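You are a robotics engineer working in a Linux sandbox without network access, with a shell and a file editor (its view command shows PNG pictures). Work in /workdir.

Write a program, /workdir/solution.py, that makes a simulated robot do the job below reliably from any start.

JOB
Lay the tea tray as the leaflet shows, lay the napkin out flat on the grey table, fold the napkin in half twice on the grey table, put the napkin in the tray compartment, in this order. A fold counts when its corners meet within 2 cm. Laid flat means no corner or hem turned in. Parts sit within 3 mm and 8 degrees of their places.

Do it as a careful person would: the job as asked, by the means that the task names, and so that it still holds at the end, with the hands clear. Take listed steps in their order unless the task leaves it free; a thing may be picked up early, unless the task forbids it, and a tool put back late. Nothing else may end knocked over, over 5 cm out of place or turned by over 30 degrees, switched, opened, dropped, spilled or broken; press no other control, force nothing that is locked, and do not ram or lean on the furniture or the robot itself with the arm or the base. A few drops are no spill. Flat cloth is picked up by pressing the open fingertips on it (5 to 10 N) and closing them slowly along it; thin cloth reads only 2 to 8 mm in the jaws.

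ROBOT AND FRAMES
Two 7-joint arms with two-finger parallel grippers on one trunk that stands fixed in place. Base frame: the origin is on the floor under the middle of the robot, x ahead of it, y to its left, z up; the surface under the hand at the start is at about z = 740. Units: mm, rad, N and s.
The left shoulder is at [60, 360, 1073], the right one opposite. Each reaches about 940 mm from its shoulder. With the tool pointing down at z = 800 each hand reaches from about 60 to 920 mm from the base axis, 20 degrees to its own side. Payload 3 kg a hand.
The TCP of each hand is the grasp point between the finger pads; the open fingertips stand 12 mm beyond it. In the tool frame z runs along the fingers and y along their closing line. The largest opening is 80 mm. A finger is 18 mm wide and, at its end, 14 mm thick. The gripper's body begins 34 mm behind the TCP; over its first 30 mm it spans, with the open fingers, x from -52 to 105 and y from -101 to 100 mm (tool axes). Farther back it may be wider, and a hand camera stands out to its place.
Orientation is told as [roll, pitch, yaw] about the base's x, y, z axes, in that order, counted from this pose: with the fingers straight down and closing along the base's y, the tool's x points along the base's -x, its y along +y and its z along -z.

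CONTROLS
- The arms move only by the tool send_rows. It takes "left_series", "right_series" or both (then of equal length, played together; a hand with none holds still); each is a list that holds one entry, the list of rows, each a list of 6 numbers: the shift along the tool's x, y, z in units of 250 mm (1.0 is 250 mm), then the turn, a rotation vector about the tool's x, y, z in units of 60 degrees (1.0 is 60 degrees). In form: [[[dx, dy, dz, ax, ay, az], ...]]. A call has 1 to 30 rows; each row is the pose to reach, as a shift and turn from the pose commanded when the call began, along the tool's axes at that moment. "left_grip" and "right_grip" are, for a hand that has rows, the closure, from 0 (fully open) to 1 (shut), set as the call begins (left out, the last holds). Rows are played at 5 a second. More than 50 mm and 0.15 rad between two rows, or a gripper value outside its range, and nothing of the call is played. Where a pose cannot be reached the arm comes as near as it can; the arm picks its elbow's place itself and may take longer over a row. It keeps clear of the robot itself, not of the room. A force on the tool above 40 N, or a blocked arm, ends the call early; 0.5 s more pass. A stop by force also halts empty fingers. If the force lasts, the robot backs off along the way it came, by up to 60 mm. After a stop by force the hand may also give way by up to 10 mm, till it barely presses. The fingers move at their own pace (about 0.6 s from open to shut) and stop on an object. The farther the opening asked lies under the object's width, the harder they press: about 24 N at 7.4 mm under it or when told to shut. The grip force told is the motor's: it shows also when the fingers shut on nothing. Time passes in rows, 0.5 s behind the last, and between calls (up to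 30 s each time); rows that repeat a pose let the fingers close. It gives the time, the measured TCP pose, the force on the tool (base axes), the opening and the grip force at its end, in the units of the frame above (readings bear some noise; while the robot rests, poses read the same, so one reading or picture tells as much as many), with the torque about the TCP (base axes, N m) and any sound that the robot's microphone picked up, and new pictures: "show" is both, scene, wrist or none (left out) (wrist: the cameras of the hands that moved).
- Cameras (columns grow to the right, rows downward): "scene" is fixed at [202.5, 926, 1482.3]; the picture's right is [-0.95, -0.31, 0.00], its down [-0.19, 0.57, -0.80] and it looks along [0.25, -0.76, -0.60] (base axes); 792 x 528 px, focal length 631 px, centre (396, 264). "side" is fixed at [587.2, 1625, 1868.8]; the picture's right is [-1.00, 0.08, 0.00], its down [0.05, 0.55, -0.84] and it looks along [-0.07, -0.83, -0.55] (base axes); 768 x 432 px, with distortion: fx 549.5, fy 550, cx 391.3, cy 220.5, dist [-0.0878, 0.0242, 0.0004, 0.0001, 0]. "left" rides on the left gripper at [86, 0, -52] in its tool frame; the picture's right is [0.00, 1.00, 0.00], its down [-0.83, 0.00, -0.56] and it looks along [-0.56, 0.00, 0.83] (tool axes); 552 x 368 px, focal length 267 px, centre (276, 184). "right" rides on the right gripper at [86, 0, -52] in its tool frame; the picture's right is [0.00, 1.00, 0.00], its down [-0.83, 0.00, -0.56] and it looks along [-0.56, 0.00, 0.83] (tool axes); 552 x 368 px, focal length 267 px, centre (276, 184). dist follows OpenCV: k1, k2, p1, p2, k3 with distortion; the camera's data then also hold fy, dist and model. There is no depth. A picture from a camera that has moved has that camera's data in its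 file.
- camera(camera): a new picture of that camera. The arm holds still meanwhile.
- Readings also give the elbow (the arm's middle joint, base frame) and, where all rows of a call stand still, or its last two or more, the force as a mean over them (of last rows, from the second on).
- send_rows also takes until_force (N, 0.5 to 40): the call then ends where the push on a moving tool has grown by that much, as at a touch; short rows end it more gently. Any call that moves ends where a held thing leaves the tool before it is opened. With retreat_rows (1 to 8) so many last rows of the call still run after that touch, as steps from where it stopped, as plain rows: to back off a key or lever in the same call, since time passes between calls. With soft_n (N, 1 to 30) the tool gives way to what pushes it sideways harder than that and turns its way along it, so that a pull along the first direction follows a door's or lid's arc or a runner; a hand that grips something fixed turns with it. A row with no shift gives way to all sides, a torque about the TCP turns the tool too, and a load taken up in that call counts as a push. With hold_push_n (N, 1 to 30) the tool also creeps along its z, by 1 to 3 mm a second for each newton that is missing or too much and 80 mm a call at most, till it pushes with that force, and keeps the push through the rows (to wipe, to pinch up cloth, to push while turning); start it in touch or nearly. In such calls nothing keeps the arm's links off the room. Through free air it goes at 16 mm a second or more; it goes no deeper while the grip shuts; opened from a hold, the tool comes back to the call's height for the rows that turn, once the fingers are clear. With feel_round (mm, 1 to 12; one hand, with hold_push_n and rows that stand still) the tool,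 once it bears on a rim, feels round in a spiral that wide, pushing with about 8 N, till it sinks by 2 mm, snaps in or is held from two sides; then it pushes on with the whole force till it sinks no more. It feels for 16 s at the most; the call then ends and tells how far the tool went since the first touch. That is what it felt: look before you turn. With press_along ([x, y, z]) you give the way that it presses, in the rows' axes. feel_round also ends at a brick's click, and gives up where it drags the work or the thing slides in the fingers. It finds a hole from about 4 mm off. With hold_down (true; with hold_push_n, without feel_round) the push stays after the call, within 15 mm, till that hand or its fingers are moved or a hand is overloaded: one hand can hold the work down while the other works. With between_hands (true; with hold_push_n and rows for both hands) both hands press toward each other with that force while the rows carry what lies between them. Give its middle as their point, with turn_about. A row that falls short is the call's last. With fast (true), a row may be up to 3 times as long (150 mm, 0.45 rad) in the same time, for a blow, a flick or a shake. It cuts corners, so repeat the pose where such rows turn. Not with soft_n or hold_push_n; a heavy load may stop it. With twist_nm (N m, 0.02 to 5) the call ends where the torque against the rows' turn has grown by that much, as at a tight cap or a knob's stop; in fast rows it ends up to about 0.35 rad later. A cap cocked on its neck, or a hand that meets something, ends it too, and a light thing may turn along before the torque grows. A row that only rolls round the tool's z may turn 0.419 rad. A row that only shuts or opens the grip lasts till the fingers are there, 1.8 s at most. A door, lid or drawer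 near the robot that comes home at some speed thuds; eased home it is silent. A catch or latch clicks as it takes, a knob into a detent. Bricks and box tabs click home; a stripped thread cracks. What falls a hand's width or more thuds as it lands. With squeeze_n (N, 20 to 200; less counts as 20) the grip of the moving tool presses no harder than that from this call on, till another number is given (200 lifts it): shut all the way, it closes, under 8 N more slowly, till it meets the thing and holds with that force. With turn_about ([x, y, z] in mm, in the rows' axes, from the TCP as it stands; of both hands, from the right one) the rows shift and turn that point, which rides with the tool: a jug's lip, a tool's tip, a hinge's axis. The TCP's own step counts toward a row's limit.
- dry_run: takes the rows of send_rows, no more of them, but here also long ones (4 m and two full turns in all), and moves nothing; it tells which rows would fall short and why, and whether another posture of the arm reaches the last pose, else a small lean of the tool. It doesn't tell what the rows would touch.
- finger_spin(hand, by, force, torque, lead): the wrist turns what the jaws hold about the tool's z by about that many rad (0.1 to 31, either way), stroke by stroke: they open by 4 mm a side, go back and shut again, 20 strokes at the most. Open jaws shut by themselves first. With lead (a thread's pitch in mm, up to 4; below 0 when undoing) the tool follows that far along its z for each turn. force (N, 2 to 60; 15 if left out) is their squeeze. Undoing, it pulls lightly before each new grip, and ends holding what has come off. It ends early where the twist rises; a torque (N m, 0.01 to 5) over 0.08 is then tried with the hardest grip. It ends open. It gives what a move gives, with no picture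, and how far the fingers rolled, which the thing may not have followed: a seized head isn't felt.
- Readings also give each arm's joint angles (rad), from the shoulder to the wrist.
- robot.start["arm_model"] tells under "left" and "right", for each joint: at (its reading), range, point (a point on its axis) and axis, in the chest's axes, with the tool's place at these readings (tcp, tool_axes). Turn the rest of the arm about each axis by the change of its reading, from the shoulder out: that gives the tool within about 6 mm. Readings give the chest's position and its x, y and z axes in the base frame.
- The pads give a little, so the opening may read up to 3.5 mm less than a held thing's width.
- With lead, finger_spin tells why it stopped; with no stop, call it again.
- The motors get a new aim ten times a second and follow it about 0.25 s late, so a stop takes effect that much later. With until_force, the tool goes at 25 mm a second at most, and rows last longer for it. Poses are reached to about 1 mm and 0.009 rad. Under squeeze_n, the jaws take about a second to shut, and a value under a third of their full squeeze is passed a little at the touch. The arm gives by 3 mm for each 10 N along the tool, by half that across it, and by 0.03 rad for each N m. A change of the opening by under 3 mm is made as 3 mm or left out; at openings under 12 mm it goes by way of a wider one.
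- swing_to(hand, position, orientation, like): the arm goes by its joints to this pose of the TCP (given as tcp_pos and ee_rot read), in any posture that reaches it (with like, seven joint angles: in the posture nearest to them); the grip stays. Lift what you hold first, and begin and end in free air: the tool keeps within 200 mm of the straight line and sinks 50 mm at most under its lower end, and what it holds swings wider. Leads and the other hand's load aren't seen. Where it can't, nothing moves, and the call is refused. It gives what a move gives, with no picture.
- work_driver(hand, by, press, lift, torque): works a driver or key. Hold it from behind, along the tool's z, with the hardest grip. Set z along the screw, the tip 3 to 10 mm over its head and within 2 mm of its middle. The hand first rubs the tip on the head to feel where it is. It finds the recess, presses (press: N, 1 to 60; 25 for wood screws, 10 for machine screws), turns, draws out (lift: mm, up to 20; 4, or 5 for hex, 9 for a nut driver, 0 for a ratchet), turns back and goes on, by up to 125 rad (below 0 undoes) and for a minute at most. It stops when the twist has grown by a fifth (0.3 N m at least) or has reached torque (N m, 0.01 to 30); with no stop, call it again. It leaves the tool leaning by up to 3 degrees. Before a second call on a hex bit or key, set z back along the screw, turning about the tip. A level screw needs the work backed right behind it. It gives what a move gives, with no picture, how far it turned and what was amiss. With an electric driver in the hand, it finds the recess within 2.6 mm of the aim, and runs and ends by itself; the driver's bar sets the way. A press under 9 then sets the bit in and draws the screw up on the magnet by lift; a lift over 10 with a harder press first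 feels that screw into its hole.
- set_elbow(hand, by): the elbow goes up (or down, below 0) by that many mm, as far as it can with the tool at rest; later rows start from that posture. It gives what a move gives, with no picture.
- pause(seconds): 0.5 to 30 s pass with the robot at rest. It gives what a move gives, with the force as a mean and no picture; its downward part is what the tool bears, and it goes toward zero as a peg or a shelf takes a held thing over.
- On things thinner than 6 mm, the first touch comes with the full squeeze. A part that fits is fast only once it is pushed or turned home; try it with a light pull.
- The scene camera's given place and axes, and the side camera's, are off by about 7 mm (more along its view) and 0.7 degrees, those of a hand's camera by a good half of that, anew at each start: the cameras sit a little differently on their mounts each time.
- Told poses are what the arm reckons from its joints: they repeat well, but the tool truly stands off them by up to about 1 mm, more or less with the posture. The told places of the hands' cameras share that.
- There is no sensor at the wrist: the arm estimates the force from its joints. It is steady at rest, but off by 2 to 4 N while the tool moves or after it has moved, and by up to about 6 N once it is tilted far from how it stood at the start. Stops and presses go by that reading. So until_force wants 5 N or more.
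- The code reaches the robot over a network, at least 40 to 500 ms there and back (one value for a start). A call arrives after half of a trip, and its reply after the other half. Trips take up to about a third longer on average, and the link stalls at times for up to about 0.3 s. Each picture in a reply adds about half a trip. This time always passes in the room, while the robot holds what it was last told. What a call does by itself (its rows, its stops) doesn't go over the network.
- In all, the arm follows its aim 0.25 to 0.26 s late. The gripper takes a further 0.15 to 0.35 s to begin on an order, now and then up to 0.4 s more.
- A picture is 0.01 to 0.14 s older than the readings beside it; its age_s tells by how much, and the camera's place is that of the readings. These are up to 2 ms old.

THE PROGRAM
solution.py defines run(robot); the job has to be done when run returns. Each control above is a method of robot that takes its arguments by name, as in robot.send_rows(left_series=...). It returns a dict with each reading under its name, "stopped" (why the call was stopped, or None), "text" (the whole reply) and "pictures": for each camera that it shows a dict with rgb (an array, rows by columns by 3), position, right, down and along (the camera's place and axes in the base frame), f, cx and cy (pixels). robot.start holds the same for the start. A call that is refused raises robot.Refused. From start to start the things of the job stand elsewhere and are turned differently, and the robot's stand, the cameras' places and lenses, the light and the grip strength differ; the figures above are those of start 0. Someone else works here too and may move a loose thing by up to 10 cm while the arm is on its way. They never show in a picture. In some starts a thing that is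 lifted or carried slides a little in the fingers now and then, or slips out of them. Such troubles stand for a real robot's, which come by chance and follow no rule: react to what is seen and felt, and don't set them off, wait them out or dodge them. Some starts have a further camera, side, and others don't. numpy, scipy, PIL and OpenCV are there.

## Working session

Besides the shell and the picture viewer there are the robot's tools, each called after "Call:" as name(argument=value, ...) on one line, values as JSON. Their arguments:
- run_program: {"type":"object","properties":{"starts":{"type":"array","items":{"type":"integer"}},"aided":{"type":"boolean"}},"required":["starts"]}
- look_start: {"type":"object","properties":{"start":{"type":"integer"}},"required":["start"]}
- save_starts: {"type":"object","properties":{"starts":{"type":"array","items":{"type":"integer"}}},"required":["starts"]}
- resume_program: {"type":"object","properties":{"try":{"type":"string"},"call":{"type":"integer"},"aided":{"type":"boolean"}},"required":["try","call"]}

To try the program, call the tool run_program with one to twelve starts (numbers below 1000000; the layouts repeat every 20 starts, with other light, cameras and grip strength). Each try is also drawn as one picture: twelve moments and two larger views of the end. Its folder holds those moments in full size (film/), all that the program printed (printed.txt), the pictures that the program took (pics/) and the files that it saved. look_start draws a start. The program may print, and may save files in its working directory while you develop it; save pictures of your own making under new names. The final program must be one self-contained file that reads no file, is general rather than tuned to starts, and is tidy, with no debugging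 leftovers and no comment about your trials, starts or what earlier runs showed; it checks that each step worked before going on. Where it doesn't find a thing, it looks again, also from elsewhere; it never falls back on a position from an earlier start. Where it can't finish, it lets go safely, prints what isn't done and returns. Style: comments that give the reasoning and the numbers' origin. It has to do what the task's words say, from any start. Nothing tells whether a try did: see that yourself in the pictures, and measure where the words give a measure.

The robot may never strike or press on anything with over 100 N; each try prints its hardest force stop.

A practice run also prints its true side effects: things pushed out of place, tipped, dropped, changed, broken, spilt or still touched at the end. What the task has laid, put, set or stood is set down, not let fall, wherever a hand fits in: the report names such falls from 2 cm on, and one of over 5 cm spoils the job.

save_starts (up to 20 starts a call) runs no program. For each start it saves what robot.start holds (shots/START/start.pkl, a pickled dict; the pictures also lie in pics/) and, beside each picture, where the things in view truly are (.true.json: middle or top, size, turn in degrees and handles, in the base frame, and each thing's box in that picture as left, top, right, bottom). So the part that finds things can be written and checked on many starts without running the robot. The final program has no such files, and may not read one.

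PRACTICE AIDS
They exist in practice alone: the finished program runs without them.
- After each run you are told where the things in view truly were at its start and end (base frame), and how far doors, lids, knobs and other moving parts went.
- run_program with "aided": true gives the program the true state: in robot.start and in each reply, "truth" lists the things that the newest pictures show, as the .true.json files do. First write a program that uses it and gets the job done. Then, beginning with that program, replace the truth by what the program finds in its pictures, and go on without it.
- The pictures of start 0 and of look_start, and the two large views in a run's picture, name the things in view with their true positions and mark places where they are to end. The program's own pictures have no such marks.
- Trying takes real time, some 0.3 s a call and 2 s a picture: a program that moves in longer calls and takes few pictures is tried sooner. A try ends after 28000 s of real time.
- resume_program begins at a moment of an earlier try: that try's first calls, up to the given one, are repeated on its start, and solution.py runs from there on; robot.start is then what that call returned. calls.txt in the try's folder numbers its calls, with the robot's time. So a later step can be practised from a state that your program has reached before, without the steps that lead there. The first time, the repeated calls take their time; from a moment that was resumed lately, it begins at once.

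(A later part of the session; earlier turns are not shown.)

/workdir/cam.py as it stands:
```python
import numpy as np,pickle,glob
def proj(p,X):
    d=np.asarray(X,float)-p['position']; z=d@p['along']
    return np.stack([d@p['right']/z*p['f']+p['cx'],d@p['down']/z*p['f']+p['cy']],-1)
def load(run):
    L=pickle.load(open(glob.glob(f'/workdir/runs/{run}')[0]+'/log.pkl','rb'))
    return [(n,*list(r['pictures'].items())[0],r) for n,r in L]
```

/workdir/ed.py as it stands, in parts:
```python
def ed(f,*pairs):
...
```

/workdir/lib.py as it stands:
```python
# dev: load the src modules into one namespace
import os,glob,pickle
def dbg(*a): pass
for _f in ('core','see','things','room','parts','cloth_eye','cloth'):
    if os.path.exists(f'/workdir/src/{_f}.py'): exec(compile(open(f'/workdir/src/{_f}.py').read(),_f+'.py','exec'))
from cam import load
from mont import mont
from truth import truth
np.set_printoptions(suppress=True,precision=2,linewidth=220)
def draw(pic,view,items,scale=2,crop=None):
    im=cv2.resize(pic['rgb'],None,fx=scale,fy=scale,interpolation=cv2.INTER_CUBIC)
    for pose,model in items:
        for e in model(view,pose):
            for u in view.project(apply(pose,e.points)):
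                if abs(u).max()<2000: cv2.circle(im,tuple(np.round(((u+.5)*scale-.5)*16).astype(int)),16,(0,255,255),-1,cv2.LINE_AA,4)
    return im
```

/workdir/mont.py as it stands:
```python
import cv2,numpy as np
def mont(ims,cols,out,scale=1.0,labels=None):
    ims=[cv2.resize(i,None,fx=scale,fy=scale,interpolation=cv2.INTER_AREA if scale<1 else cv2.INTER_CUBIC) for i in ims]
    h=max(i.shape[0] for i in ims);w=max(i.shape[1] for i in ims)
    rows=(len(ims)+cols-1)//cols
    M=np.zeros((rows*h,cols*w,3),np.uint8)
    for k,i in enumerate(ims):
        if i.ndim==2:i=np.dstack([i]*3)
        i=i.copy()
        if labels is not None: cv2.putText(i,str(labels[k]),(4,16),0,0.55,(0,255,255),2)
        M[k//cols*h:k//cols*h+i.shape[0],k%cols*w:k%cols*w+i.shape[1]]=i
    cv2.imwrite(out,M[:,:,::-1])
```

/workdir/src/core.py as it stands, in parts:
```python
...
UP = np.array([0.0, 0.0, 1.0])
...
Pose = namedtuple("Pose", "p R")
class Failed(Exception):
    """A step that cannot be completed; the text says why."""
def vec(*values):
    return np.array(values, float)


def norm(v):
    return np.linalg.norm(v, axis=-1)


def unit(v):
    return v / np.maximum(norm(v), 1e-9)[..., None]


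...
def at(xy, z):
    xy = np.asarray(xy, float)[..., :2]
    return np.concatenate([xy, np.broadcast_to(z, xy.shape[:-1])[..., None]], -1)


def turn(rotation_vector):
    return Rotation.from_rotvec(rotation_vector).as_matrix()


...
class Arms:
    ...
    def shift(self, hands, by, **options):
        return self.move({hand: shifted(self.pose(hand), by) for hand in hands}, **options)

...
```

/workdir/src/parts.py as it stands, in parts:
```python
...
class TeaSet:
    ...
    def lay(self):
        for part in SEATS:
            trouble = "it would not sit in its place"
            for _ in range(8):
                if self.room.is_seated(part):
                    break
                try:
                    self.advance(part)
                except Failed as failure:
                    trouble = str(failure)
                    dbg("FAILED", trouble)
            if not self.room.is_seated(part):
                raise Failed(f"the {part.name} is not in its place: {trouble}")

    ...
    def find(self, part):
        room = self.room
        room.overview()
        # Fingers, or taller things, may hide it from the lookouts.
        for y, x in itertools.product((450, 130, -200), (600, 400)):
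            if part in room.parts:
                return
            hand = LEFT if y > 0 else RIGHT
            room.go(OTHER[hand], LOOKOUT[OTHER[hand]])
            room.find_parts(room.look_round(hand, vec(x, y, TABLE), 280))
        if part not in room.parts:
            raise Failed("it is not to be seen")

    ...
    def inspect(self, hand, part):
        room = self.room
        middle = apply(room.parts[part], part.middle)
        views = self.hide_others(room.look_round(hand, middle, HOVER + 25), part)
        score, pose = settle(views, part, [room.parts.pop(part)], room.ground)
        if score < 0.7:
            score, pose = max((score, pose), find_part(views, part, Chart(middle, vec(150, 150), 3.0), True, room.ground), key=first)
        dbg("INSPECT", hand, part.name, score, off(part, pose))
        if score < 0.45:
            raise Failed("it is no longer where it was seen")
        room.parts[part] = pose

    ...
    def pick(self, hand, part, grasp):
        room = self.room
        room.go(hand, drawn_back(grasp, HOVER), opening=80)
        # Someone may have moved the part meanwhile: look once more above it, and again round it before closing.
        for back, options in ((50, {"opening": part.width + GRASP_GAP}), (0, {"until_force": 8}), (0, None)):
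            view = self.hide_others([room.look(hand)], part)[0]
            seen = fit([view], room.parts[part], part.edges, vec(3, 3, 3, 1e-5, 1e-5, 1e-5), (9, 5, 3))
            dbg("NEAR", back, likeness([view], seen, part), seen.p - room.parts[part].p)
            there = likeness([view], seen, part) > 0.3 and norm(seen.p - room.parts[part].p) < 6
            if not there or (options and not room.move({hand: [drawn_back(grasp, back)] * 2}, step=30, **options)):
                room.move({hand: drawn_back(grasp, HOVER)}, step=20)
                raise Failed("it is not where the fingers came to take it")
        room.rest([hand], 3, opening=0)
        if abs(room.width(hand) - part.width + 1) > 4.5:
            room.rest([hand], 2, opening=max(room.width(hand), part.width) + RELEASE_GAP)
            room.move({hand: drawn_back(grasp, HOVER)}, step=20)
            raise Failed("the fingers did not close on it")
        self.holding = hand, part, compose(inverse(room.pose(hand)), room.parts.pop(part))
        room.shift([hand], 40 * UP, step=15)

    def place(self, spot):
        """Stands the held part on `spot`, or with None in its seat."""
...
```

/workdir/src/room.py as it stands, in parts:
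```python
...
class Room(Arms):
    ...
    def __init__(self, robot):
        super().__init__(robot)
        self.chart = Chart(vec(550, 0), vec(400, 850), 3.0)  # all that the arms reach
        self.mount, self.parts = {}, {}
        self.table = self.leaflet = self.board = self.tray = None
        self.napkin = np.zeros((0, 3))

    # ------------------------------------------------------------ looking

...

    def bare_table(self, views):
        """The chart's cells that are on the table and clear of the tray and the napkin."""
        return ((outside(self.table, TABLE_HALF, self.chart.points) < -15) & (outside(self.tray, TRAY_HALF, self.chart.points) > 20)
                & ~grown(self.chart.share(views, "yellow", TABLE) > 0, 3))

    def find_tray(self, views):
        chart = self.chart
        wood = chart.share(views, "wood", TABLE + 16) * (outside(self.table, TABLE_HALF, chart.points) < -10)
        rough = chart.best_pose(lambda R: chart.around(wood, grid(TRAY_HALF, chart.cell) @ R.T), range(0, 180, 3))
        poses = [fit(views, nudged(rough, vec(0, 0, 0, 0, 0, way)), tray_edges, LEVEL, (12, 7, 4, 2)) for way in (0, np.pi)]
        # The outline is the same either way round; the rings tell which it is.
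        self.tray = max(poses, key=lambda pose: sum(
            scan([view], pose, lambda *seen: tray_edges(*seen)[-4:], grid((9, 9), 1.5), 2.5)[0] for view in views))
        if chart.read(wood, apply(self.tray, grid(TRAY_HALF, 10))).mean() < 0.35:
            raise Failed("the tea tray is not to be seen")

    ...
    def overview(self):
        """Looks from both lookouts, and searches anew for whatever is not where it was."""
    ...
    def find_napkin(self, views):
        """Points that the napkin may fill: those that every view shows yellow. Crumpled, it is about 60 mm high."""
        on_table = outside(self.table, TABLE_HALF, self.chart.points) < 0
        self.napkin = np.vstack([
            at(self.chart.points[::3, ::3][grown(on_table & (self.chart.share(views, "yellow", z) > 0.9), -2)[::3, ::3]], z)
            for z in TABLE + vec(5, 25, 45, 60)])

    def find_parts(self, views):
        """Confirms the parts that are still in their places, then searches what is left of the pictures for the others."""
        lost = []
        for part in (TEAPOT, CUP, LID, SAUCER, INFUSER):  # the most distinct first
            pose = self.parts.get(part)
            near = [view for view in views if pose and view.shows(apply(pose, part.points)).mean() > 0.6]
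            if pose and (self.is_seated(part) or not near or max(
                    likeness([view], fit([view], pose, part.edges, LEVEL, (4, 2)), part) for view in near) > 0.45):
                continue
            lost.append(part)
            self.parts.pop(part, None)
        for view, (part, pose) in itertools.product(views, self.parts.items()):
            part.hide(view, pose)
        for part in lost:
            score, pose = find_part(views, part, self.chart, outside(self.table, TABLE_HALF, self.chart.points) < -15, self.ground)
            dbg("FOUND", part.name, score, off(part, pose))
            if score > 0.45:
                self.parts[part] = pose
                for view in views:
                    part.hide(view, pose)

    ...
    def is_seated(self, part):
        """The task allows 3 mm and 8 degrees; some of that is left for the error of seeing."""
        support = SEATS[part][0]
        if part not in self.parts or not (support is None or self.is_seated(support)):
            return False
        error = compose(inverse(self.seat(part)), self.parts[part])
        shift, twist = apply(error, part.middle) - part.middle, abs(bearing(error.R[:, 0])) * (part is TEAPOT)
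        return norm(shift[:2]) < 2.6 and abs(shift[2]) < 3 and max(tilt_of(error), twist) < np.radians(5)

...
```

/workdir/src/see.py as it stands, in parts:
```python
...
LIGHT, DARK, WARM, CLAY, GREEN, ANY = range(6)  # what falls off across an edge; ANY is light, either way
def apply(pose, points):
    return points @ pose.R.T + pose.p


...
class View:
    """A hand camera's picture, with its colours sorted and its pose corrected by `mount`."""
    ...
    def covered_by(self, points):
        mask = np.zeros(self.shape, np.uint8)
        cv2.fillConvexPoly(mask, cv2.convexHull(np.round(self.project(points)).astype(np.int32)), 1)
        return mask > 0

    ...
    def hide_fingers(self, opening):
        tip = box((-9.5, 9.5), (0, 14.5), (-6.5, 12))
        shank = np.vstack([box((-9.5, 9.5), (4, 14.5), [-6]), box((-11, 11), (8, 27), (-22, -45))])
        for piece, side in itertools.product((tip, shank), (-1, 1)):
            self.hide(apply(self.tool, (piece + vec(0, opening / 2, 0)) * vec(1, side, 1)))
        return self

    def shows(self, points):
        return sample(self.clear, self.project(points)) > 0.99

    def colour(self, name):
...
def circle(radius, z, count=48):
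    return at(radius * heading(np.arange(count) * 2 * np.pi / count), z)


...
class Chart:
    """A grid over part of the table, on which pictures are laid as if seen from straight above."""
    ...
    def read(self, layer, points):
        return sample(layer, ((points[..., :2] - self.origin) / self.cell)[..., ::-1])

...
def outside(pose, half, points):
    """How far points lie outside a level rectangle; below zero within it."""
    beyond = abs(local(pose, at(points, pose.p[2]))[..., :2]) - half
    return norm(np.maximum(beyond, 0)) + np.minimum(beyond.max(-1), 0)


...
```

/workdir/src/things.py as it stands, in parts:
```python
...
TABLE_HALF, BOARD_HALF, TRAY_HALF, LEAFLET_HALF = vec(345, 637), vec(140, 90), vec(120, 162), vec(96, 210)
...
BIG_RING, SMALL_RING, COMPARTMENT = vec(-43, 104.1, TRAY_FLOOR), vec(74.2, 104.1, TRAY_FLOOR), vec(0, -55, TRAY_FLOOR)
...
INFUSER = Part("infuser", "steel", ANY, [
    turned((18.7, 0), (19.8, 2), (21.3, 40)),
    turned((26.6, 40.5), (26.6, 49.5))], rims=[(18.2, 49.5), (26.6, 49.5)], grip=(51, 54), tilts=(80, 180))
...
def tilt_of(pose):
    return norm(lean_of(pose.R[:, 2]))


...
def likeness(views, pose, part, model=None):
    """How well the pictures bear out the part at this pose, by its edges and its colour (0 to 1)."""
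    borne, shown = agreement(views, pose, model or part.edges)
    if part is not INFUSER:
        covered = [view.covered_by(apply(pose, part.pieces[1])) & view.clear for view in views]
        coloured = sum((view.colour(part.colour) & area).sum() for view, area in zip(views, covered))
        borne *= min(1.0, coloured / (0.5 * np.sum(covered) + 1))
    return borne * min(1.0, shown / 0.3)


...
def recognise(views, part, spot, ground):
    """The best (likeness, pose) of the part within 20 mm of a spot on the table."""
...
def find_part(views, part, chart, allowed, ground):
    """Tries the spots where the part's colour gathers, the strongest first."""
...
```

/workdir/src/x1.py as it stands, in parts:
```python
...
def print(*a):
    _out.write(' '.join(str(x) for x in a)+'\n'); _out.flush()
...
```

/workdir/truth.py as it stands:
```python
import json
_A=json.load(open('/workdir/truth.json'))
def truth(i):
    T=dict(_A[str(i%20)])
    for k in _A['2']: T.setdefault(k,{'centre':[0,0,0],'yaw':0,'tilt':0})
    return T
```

View /workdir/v/a.jpg

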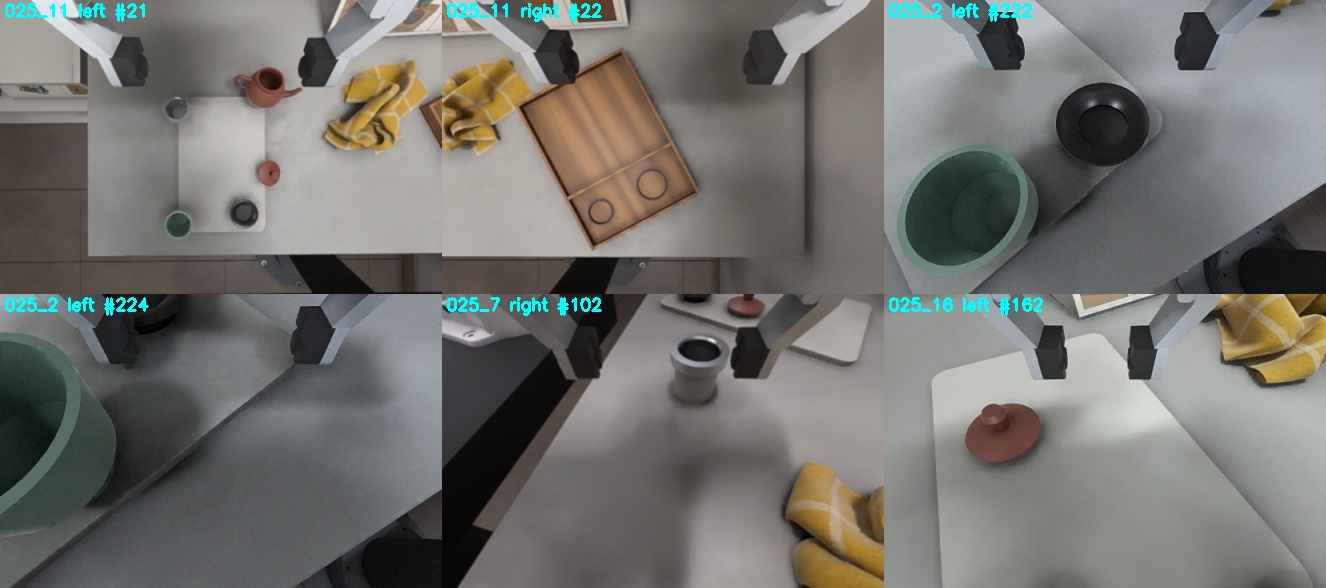

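```bash
cd /workdir; grep -h MOUNT runs/025_start11/out.txt; cat > /tmp/t10.py <<'E'
import sys; sys.path.insert(0,'/workdir')
exec(open('/workdir/lib.py').read())
import re
rng=np.random.default_rng(0)
def mounts(d):
    m={}
    for l in open(d+'/out.txt'):
        if l.startswith('MOUNT'):
            m[l.split()[1]]=np.array([float(x) for x in re.search(r'\[(.*?)\]',l).group(1).split()])/[1,1,1,57,57,57]
    return m
if __name__=='__main__':
  for s in (2,4,11,12,16,7):
    d=f'/workdir/runs/025_start{s}'; L=pickle.load(open(d+'/log.pkl','rb')); M=mounts(d); k=0
    for n,r in L:
        h,p=list(r['pictures'].items())[0]
        t=[t for t in r['truth'] or [] if t['name']=='tea infuser']
        if not t or t[0]['centre'][2]>780: continue
        t=t[0]; v=View(p,M[h]).hide_fingers(r['state'][h+'_width']); c=vec(*t['centre'])
        if v.shows(c+circle(28,0,8)).mean()<0.9: continue
        dist=norm(v.camera.p-c); 
        if unit(v.camera.p-c)[2]<0.75: continue
        k+=1
        if k%3: continue
        g=c[2]-25 if t['tilt']<10 else 740
        sc,pose=recognise([v],INFUSER,c[:2],lambda P:g+0*P[...,0])
        hull=v.covered_by(apply(pose,INFUSER.points))&v.clear
        lg=np.log(v.channels[LIGHT])
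        print(s,n,'d%.0f tilt%.0f sc%.2f err%.0f steel%.2f grey%.2f std%.2f'%(dist,t['tilt'],sc,norm(apply(pose,INFUSER.middle)-c),v.colour('steel')[hull].mean(),(v.saturation[hull]<.25).mean(),lg[hull].std()))
E
python3 /tmp/t10.py
```

```text
MOUNT left [  2.   -0.4 -10.5  -0.1  -0.3  -0. ] @[475 417 740] err[-2.4  0.2]
MOUNT right [-0.9  1.  -0.9 -0.3 -0.1 -0.2] @[ 508 -183  740] err[ 0.4 -0.6] y118.4/118
2 #10  d295 tilt0 sc0.68 err1 steel0.55 grey1.00 std0.42
2 #70  d419 tilt0 sc0.91 err1 steel0.87 grey1.00 std0.43
2 #101  d207 tilt0 sc0.75 err1 steel0.44 grey1.00 std0.46
2 #114  d411 tilt80 sc0.87 err4 steel0.86 grey1.00 std0.28
2 #121  d199 tilt80 sc0.65 err18 steel0.41 grey1.00 std0.65
2 #139  d519 tilt0 sc0.78 err2 steel0.83 grey1.00 std0.58
2 #145  d209 tilt0 sc0.62 err1 steel0.55 grey1.00 std0.61
4 #10  d304 tilt0 sc0.76 err7 steel0.60 grey1.00 std0.38
4 #38  d427 tilt0 sc0.94 err3 steel0.82 grey1.00 std0.43
4 #90  d215 tilt0 sc0.76 err2 steel0.49 grey1.00 std0.46
4 #96  d162 tilt0 sc0.79 err2 steel0.42 grey1.00 std0.53
4 #115  d208 tilt0 sc0.72 err2 steel0.54 grey1.00 std0.54
11 #8  d370 tilt0 sc0.95 err3 steel0.72 grey1.00 std0.40
11 #44  d430 tilt0 sc0.60 err2 steel0.60 grey1.00 std0.31
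11 #88  d430 tilt0 sc0.54 err4 steel0.53 grey1.00 std0.30
11 #113  d430 tilt0 sc0.56 err5 steel0.55 grey1.00 std0.33
12 #8  d362 tilt80 sc0.75 err9 steel0.64 grey1.00 std0.34
12 #44  d447 tilt80 sc0.71 err7 steel0.65 grey1.00 std0.26
12 #91  d209 tilt80 sc0.51 err9 steel0.26 grey1.00 std0.19
12 #98  d138 tilt80 sc0.90 err3 steel0.26 grey1.00 std0.52
12 #116  d205 tilt0 sc0.74 err1 steel0.46 grey1.00 std0.44
12 #122  d150 tilt0 sc0.67 err0 steel0.45 grey1.00 std0.84
16 #8  d365 tilt80 sc0.71 err9 steel0.67 grey1.00 std0.38
16 #36  d447 tilt80 sc0.72 err11 steel0.60 grey1.00 std0.28
16 #103  d447 tilt80 sc0.59 err13 steel0.59 grey1.00 std0.27
16 #110  d205 tilt80 sc0.73 err2 steel0.40 grey1.00 std0.60
16 #127  d510 tilt0 sc0.92 err4 steel0.67 grey1.00 std0.49
16 #134  d217 tilt0 sc0.73 err1 steel0.57 grey1.00 std0.57
7 #8  d302 tilt0 sc0.74 err2 steel0.62 grey1.00 std0.48
7 #21  d414 tilt0 sc0.90 err3 steel0.97 grey1.00 std0.45
7 #70  d414 tilt0 sc0.87 err4 steel0.96 grey1.00 std0.44
7 #77  d223 tilt0 sc0.82 err2 steel0.62 grey1.00 std0.32
7 #93  d523 tilt0 sc0.91 err4 steel0.77 grey1.00 std0.56
7 #100  d219 tilt0 sc0.56 err1 steel0.52 grey1.00 std0.57
7 #111  d220 tilt0 sc0.85 err2 steel0.58 grey1.00 std0.46
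7 #128  d166 tilt0 sc0.87 err1 steel0.53 grey1.00 std0.27
7 #145  d216 tilt0 sc0.65 err1 steel0.55 grey1.00 std0.49
7 #151  d162 tilt0 sc0.64 err1 steel0.47 grey1.00 std0.86
```

```bash
cd /workdir; cat ed.py; python3 - <<'E'
from ed import ed
ed('things','''    if part is not INFUSER:
        covered = [view.covered_by(apply(pose, part.pieces[1])) & view.clear for view in views]
        coloured = sum((view.colour(part.colour) & area).sum() for view, area in zip(views, covered))
        borne *= min(1.0, coloured / (0.5 * np.sum(covered) + 1))
    return borne * min(1.0, shown / 0.3)''','''    body = apply(pose, part.points if part is INFUSER else part.pieces[1])
    areas = [view.covered_by(body) & view.clear for view in views]

    def share(mask_of):
        return sum((mask_of(view) & area).sum() for view, area in zip(views, areas)) / (np.sum(areas) + 1)
    coloured = share(lambda view: view.colour(part.colour))
    if part is INFUSER:  # grey all over, and at least a quarter of it glints
        coloured = min(2 * coloured, 0.5) * share(lambda view: view.saturation < 0.25) ** 4
    return borne * min(1.0, coloured / 0.5) * min(1.0, shown / 0.3)''')
ed('room','''        return norm(shift[:2]) < 2.6 and abs(shift[2]) < 3 and max(tilt_of(error), twist) < np.radians(5)''',
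'''        # A part that has caught on its seat's rim tilts by 4 degrees or more.
        return norm(shift[:2]) < 2.6 and abs(shift[2]) < 2.6 and tilt_of(error) < np.radians(3) and twist < np.radians(5)''',
'''    def bare_table(self, views):''','''    def on_table(self, points, margin=15):
        return outside(self.table, TABLE_HALF, points) < -margin

    def bare_table(self, views):''',
'''        return ((outside(self.table, TABLE_HALF, self.chart.points) < -15) & (outside''','''        return (self.on_table(self.chart.points) & (outside''',
'''* (outside(self.table, TABLE_HALF, chart.points) < -10)''','''* self.on_table(chart.points, 10)''',
'''        on_table = outside(self.table, TABLE_HALF, self.chart.points) < 0
''','''        on_table = self.on_table(self.chart.points, 0)
''',
'''self.chart, outside(self.table, TABLE_HALF, self.chart.points) < -15, self.ground)''','''self.chart, self.worth_a_look(self.chart.points), self.ground)''',
'''    def find_parts(self, views):''','''    def worth_a_look(self, points):
        return np.all([self.on_table(points)] + [norm(points - place[:2]) > 35 for place in self.false_leads], 0)

    def find_parts(self, views):''',
'''        self.napkin = np.zeros((0, 3))
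''','''        self.napkin = np.zeros((0, 3))
        self.false_leads = []  # places where the part now wanted seemed to be, but from close by was not
''')
ed('parts','''            score, pose = max((score, pose), find_part(views, part, Chart(middle, vec(150, 150), 3.0), True, room.ground), key=first)''',
'''            chart = Chart(middle, vec(150, 150), 3.0)
            score, pose = max((score, pose), find_part(views, part, chart, room.on_table(chart.points), room.ground), key=first)''',
'''        if score < 0.45:
            raise Failed("it is no longer''','''        if score < 0.45:
            room.false_leads = room.false_leads[-2:] + [middle]
            raise Failed("it is no longer''',
'''        room.overview()
        # Fingers''','''        room.overview()
        if part not in room.parts:
            room.false_leads = []
        # Fingers''',
'''        room.shift([hand], 40 * UP, step=15)''','''        room.false_leads = []
        room.shift([hand], 40 * UP, step=15)''',
'range(8)','range(14)')
E
cat src/xl.py; cat x.sh
```

```text
def ed(f,*pairs):
    p='/workdir/src/'+f+'.py'; s=open(p).read()
    for a,b in zip(pairs[::2],pairs[1::2]):
        if isinstance(a,tuple):
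            i=s.index(a[0]); j=s.index(a[1],i) if a[1] else len(s); s=s[:i]+b+s[j:]
        else:
            assert s.count(a)==1,(s.count(a),a); s=s.replace(a,b)
    open(p,'w').write(s)

def look(a,h,tag=''):
    SPY.tag=tag; r=a.robot.camera(camera=h); SPY.tag=''; return r
def eye(target,dist,yaw,tilt=0):
    R=attitude(yaw,(0.596-tilt)*heading(yaw)); al=R@vec(-.5614,0,.8275)
    return Pose(np.array(target,float)-al*dist-R@vec(86,0,-52),R)
def press(a,h,push=8):
    for k in range(3):
        a.rest([h],4,hold_push_n=push)
        if a.force(h)[2]>push-1.5: break
def pinch(a,G,w,push=8,pics=True):
    a.move({h:Pose(at(g.p,800),g.R) for h,g in G.items()},opening=w)
    a.move({h:Pose(at(g.p,757),g.R) for h,g in G.items()})
    for h in G:
        press(a,h,push)
        if pics: look(a,h,'pressed')
    a.rest(list(G),2,opening=0,hold_push_n=push)
    for h in G:
        if pics: look(a,h,'shut %.1f'%a.width(h))
def top(a,m,h=LEFT,d=360):
    a.move({h:eye(at(m,740),d,0)},opening=80); look(a,h,'top'); return SPY.nap()
def down(a,h,xy,R,push,w=0,**k):
    a.move({h:[Pose(at(xy,800),R),Pose(at(xy,757),R)]},opening=w)
    for i in range(3):
        a.rest([h],3,hold_push_n=push,**k)
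        if a.force(h)[2]>push-1.5: break
def pinch(a,G,w,push=8,pics=True,z0=753.6):
    dz={h:(12*abs(g.R[2,2])+9*abs(g.R[2,0])-12) for h,g in G.items()}
    a.move({h:[Pose(at(g.p,800),g.R),Pose(at(g.p,z0+4+dz[h]),g.R)] for h,g in G.items()},opening=w)
    a.move({h:Pose(at(g.p,z0-2+dz[h]),g.R) for h,g in G.items()},step=2)
    a.rest(list(G),3,hold_push_n=push)
    for h in G:
        if a.force(h)[2]<push-2.5: press(a,h,push)
        if pics: look(a,h,'pressed')
    a.rest(list(G),2,opening=0,hold_push_n=push)
    for h in G:
        if pics: look(a,h,'shut %.1f'%a.width(h))
def dry(a,G):
    r=a.robot.dry_run(**a.series({h:g if isinstance(g,list) else [g] for h,g in G.items()})); return not any('short' in k for k in r)
#!/bin/bash
# usage: x.sh < experiment ; builds solution.py from core + helpers + experiment + harness
cat src/core.py src/xl.py - src/dev.py > solution.py && python3 -m py_compile solution.py
```

```bash
cd /workdir; ls runs | tr '\n' ' '; python3 - <<E
import pickle,glob
for d in sorted(glob.glob('runs/0[012]*_start3')):
    try: L=pickle.load(open(d+'/log.pkl','rb'))
    except Exception as e: continue
    print(d,[(i,n.strip()) for i,(n,r) in enumerate(L) if 'top' in n or 'hang' in n])
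E
python3 - <<E
import pickle
from mont import *
ims=[];lab=[]
for s in (0,1,2,3,4,5,7,11,12,13,14,16):
    L=pickle.load(open(f'runs/016_start{s}/log.pkl','rb')); n,r=L[17]; c,p=list(r['pictures'].items())[0]
    ims.append(np.ascontiguousarray(p['rgb'][::-1,::-1])); lab.append(str(s))
mont(ims,4,'v/a.jpg',0.7,lab)
E
```

```text
002_start0 003_start3 004_start18 004_start2 004_start3 005_start3 006_start3 007_start3 008_start3 009_start3 010_start3 011_start3 012_start3 013_start3 014_start3 015_start3 016_start0 016_start1 016_start11 016_start12 016_start13 016_start14 016_start16 016_start2 016_start3 016_start4 016_start5 016_start7 017_start3 018_start3 019_start3 020_start3 021_start3 022_start3 023_start2 024_start11 024_start13 024_start16 024_start2 024_start4 024_start7 025_start11 025_start12 025_start16 025_start2 025_start4 025_start7 runs/003_start3 []
runs/004_start3 []
runs/005_start3 []
runs/006_start3 []
runs/007_start3 []
runs/008_start3 []
runs/009_start3 []
runs/010_start3 []
runs/011_start3 []
runs/012_start3 []
runs/013_start3 []
runs/014_start3 []
runs/015_start3 []
runs/016_start3 []
runs/017_start3 [(9, '#27 top')]
runs/018_start3 [(4, '#14 top')]
runs/019_start3 [(11, '#38 top')]
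runs/020_start3 []
runs/021_start3 [(10, '#27 top')]
runs/022_start3 [(8, '#26 top')]
```

View /workdir/v/a.jpg

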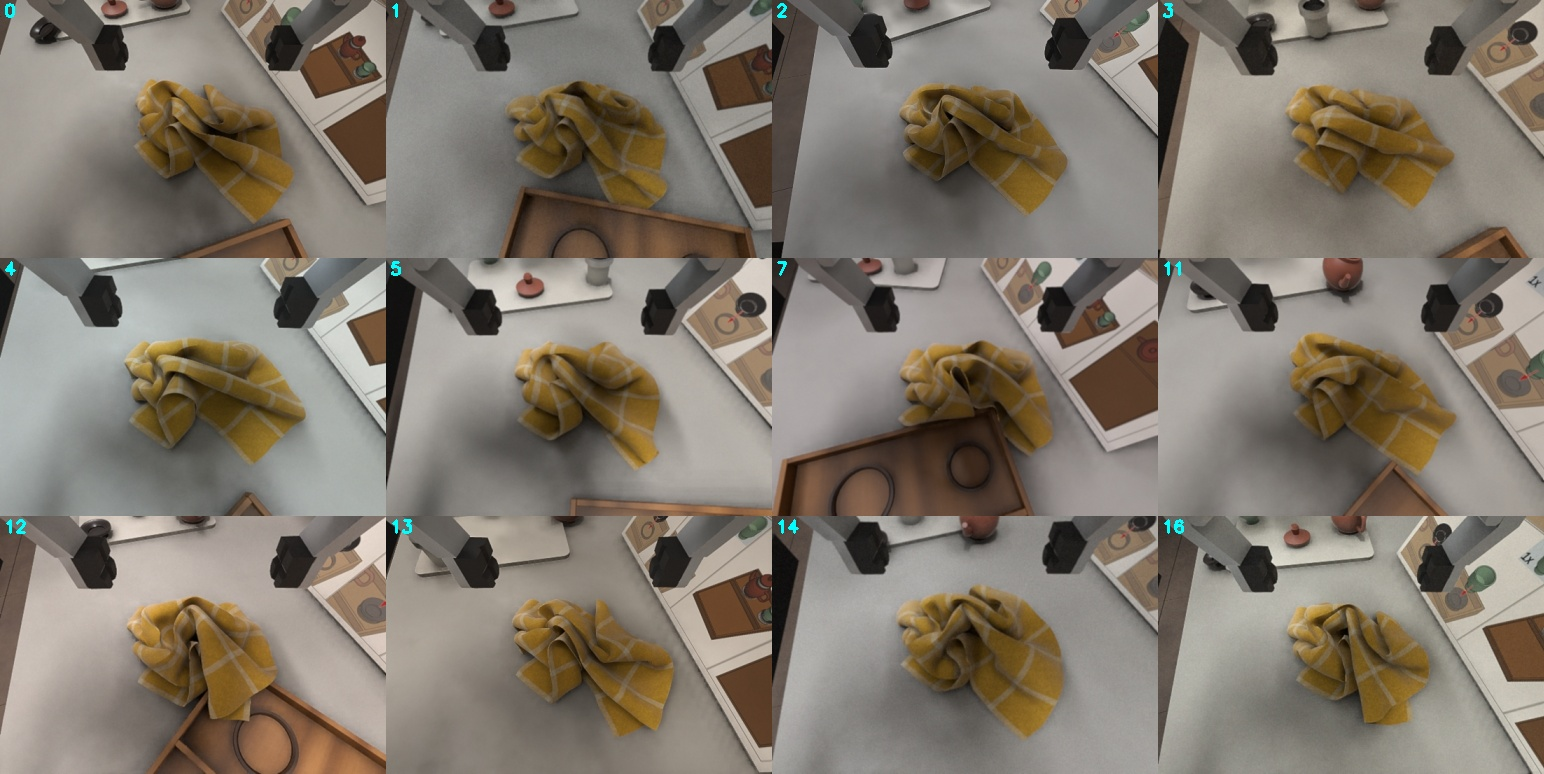

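```bash
cd /workdir; python3 - <<E
import pickle,glob
from mont import *
ims=[];lab=[]
for r in ('005','006','007','008','009','010','011','012','013','015','017','018','019','020','021','022'):
    L=pickle.load(open(f'runs/{r}_start3/log.pkl','rb'))
    L=[(n,x) for n,x in L if list(x['pictures'])[0] in('left','right')]
    if not L: continue
    n,x=L[-1]; c,p=list(x['pictures'].items())[0]
    ims.append(np.ascontiguousarray(p['rgb'][::-1,::-1])); lab.append(r+' '+n)
mont(ims,4,'v/a.jpg',0.7,lab)
E
for r in 005 006 007 008 009 010 011 012 013 015 017 018 019 020 021 022; do echo $r $(grep NAP runs/${r}_start3/out.txt | tail -1); done; ls runs/019_start3
```

```text
005 NAP [[332.0, 102.0, 741.0], [438.0, 261.0, 742.0], [573.0, 233.0, 741.0], [621.0, -5.0, 743.0]] 0.64 778.0 [191.1 137.9 242.8 308.2] {}
006 NAP [[517.0, 11.0, 741.0], [484.0, 70.0, 743.0], [574.0, -45.0, 762.0], [286.0, -33.0, 741.0]] 0.36 779.0 [ 67.6 147.3 289. 235.2] {}
007 NAP [[549.0, 42.0, 742.0], [520.0, 71.0, 743.0], [606.0, -48.0, 760.0], [318.0, -45.0, 743.0]] 0.33 778.0 [ 41. 147.8 288.5 246.8] {}
008 NAP [[346.0, 133.0, 878.0], [422.0, 224.0, 742.0], [548.0, 222.0, 741.0], [541.0, -12.0, 751.0]] 0.48 899.0 [180.4 126. 234.3 274.2] {}
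009 NAP [[366.0, 117.0, 870.0], [415.0, 213.0, 742.0], [549.0, 214.0, 741.0], [532.0, -19.0, 751.0]] 0.46 894.0 [167.3 134. 233.8 245.4] {}
010 NAP [[337.0, 107.0, 901.0], [439.0, 225.0, 742.0], [553.0, 225.0, 741.0], [523.0, -11.0, 752.0]] 0.44 902.0 [222.7 114. 238.2 265.9] {}
011 NAP [[344.0, 129.0, 876.0], [427.0, 214.0, 742.0], [538.0, 218.0, 741.0], [517.0, -15.0, 752.0]] 0.43 898.0 [179.1 111.1 234.2 257. ] {}
012 NAP [[298.0, 254.0, 741.0], [587.0, 223.0, 741.0], [599.0, -21.0, 753.0], [318.0, -50.0, 741.0]] 0.82 771.0 [290.7 244.6 282.7 304.7] {}
013
015 NAP [[574.0, 254.0, 747.0], [516.0, 226.0, 868.0], [554.0, 181.0, 743.0], [333.0, 90.0, 748.0]] 0.29 945.0 [137.1 138.2 239.1 291.5] {}
017 NAP [[273, 273, 741], [538, 224, 741], [577, 55, 745], [296, -48, 747]] 0.74 764.0 [269.5 173.5 299.3 321.9]
018 NAP [[561, 276, 742], [355, 248, 755], [354, -2, 742], [557, -36, 752]] 0.71 764.0 [208.3 250.3 206.1 312.2]
019 NAP [[522, 275, 743], [314, 216, 755], [351, -43, 742], [552, -34, 752]] 0.69 765.0 [216.5 262. 201.4 310.6]
020 NAP [[525, 285, 742], [311, 257, 744], [359, 9, 742], [559, -25, 752]] 0.67 765.0 [215.8 252.6 203.1 312. ]
021 NAP [[299, 168, 741], [617, 161, 741], [609, 185, 752], [291, 161, 741]] 0.5 757.0 [318.1 27.6 319.1 10.6]
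022 NAP [[484, 176, 741], [525, 163, 743], [523, 180, 750], [518, 155, 740]] 0.26 769.0 [43.1 18.5 27.4 40. ]
calls.txt
film
film.png
log.pkl
out.txt
pics
printed.txt
solution.py
```

View /workdir/v/a.jpg

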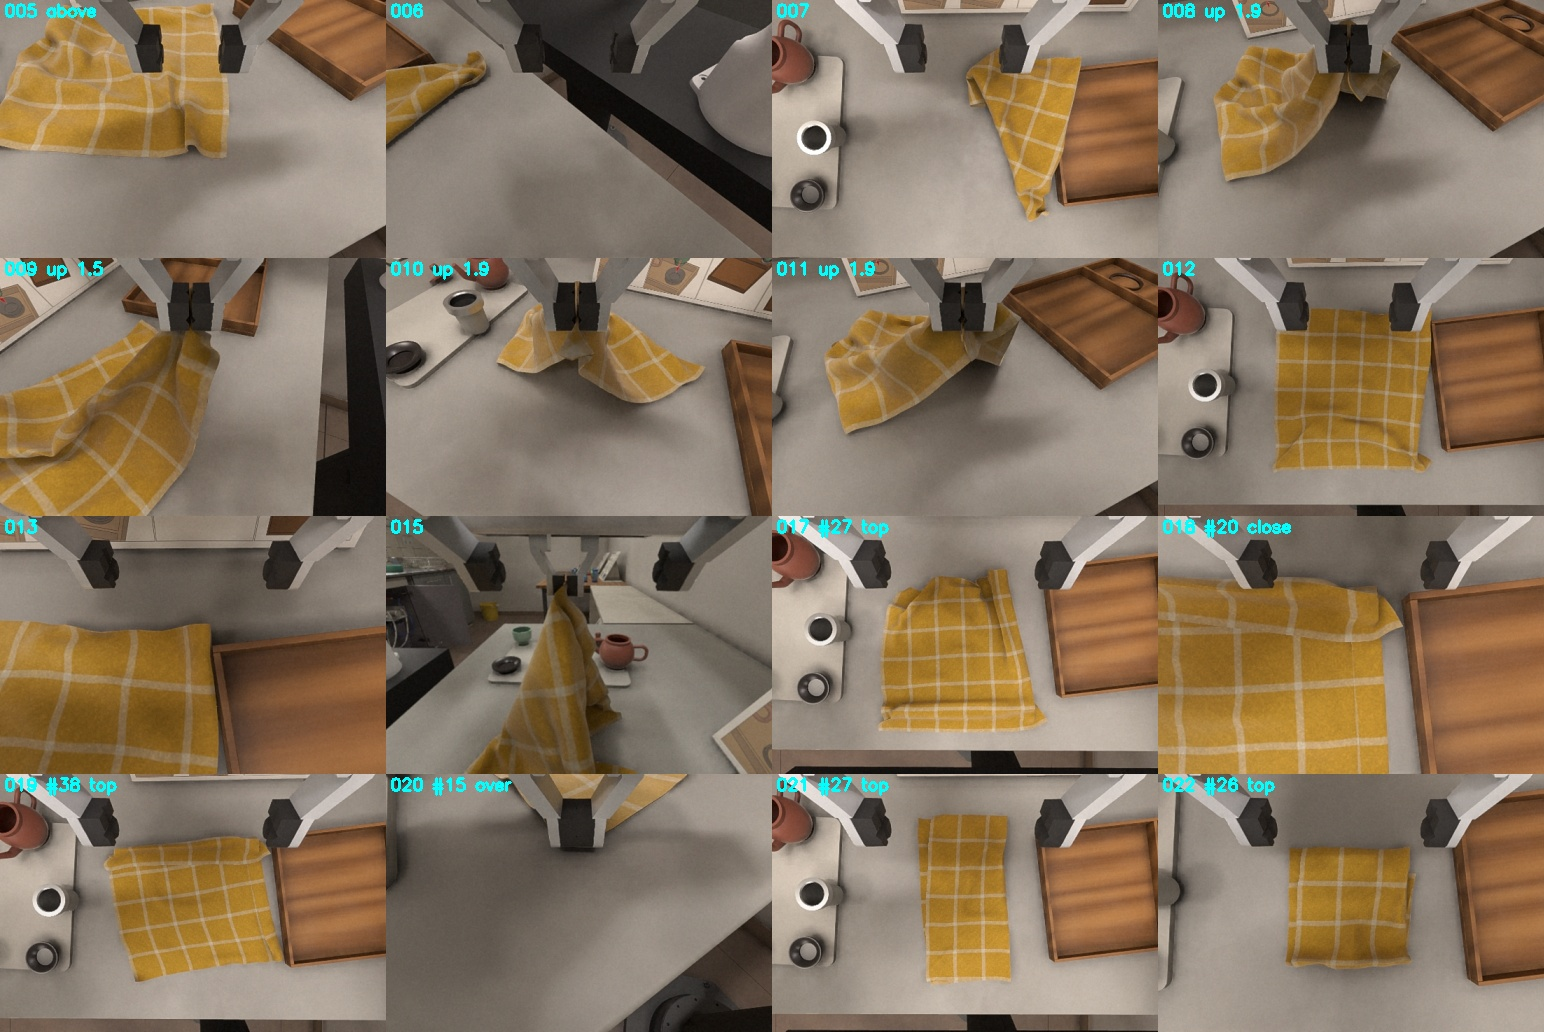

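```bash
cd /workdir; cat truth.py | head -30; python3 - <<'E'
exec(open('lib.py').read())
ims=[]
for s in range(20):
    T=truth(s); im=np.full((300,380,3),255,np.uint8)
    P=lambda p:np.round(np.stack([(650-p[...,1])*0.3+5,(1000-p[...,0])*0.3+5],-1)).astype(np.int32)
    def rect(c,yaw,half,col,fill=False):
        q=apply(Pose(vec(*c),turn(np.radians(yaw)*UP)),vec([1,1,0],[1,-1,0],[-1,-1,0],[-1,1,0])*at(half,0)); 
        cv2.polylines(im,[P(q)],True,col,1)
    g=lambda n:T[n].get('centre',T[n].get('top'))
    rect(g('grey table'),0,TABLE_HALF,(0,0,0)); t=T['tea tray']; rect(g('tea tray'),t['yaw'],TRAY_HALF,(150,80,0))
    tp=Pose(vec(*g('tea tray')),turn(np.radians(t['yaw'])*UP))
    cv2.circle(im,tuple(P(apply(tp,BIG_RING))),11,(200,0,0),-1); cv2.circle(im,tuple(P(apply(tp,SMALL_RING))),8,(0,150,0),-1)
    if 'white parts board' in T: rect(g('white parts board'),T['white parts board']['yaw']+90,BOARD_HALF,(0,0,255))
    l=T['leaflet']; rect(g('leaflet'),l['yaw']+90,LEAFLET_HALF,(120,120,120))
    c=vec(*T['napkin']['own_corners']); cv2.fillPoly(im,[P(c)],(230,190,0)); rect(g('napkin'),0,vec(160,160),(230,190,0))
    ims.append(im[:250])
mont(ims,4,'v/a.jpg',1,[str(s) for s in range(20)])
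E
```

```text
import json
_A=json.load(open('/workdir/truth.json'))
def truth(i):
    T=dict(_A[str(i%20)])
    for k in _A['2']: T.setdefault(k,{'centre':[0,0,0],'yaw':0,'tilt':0})
    return T
```

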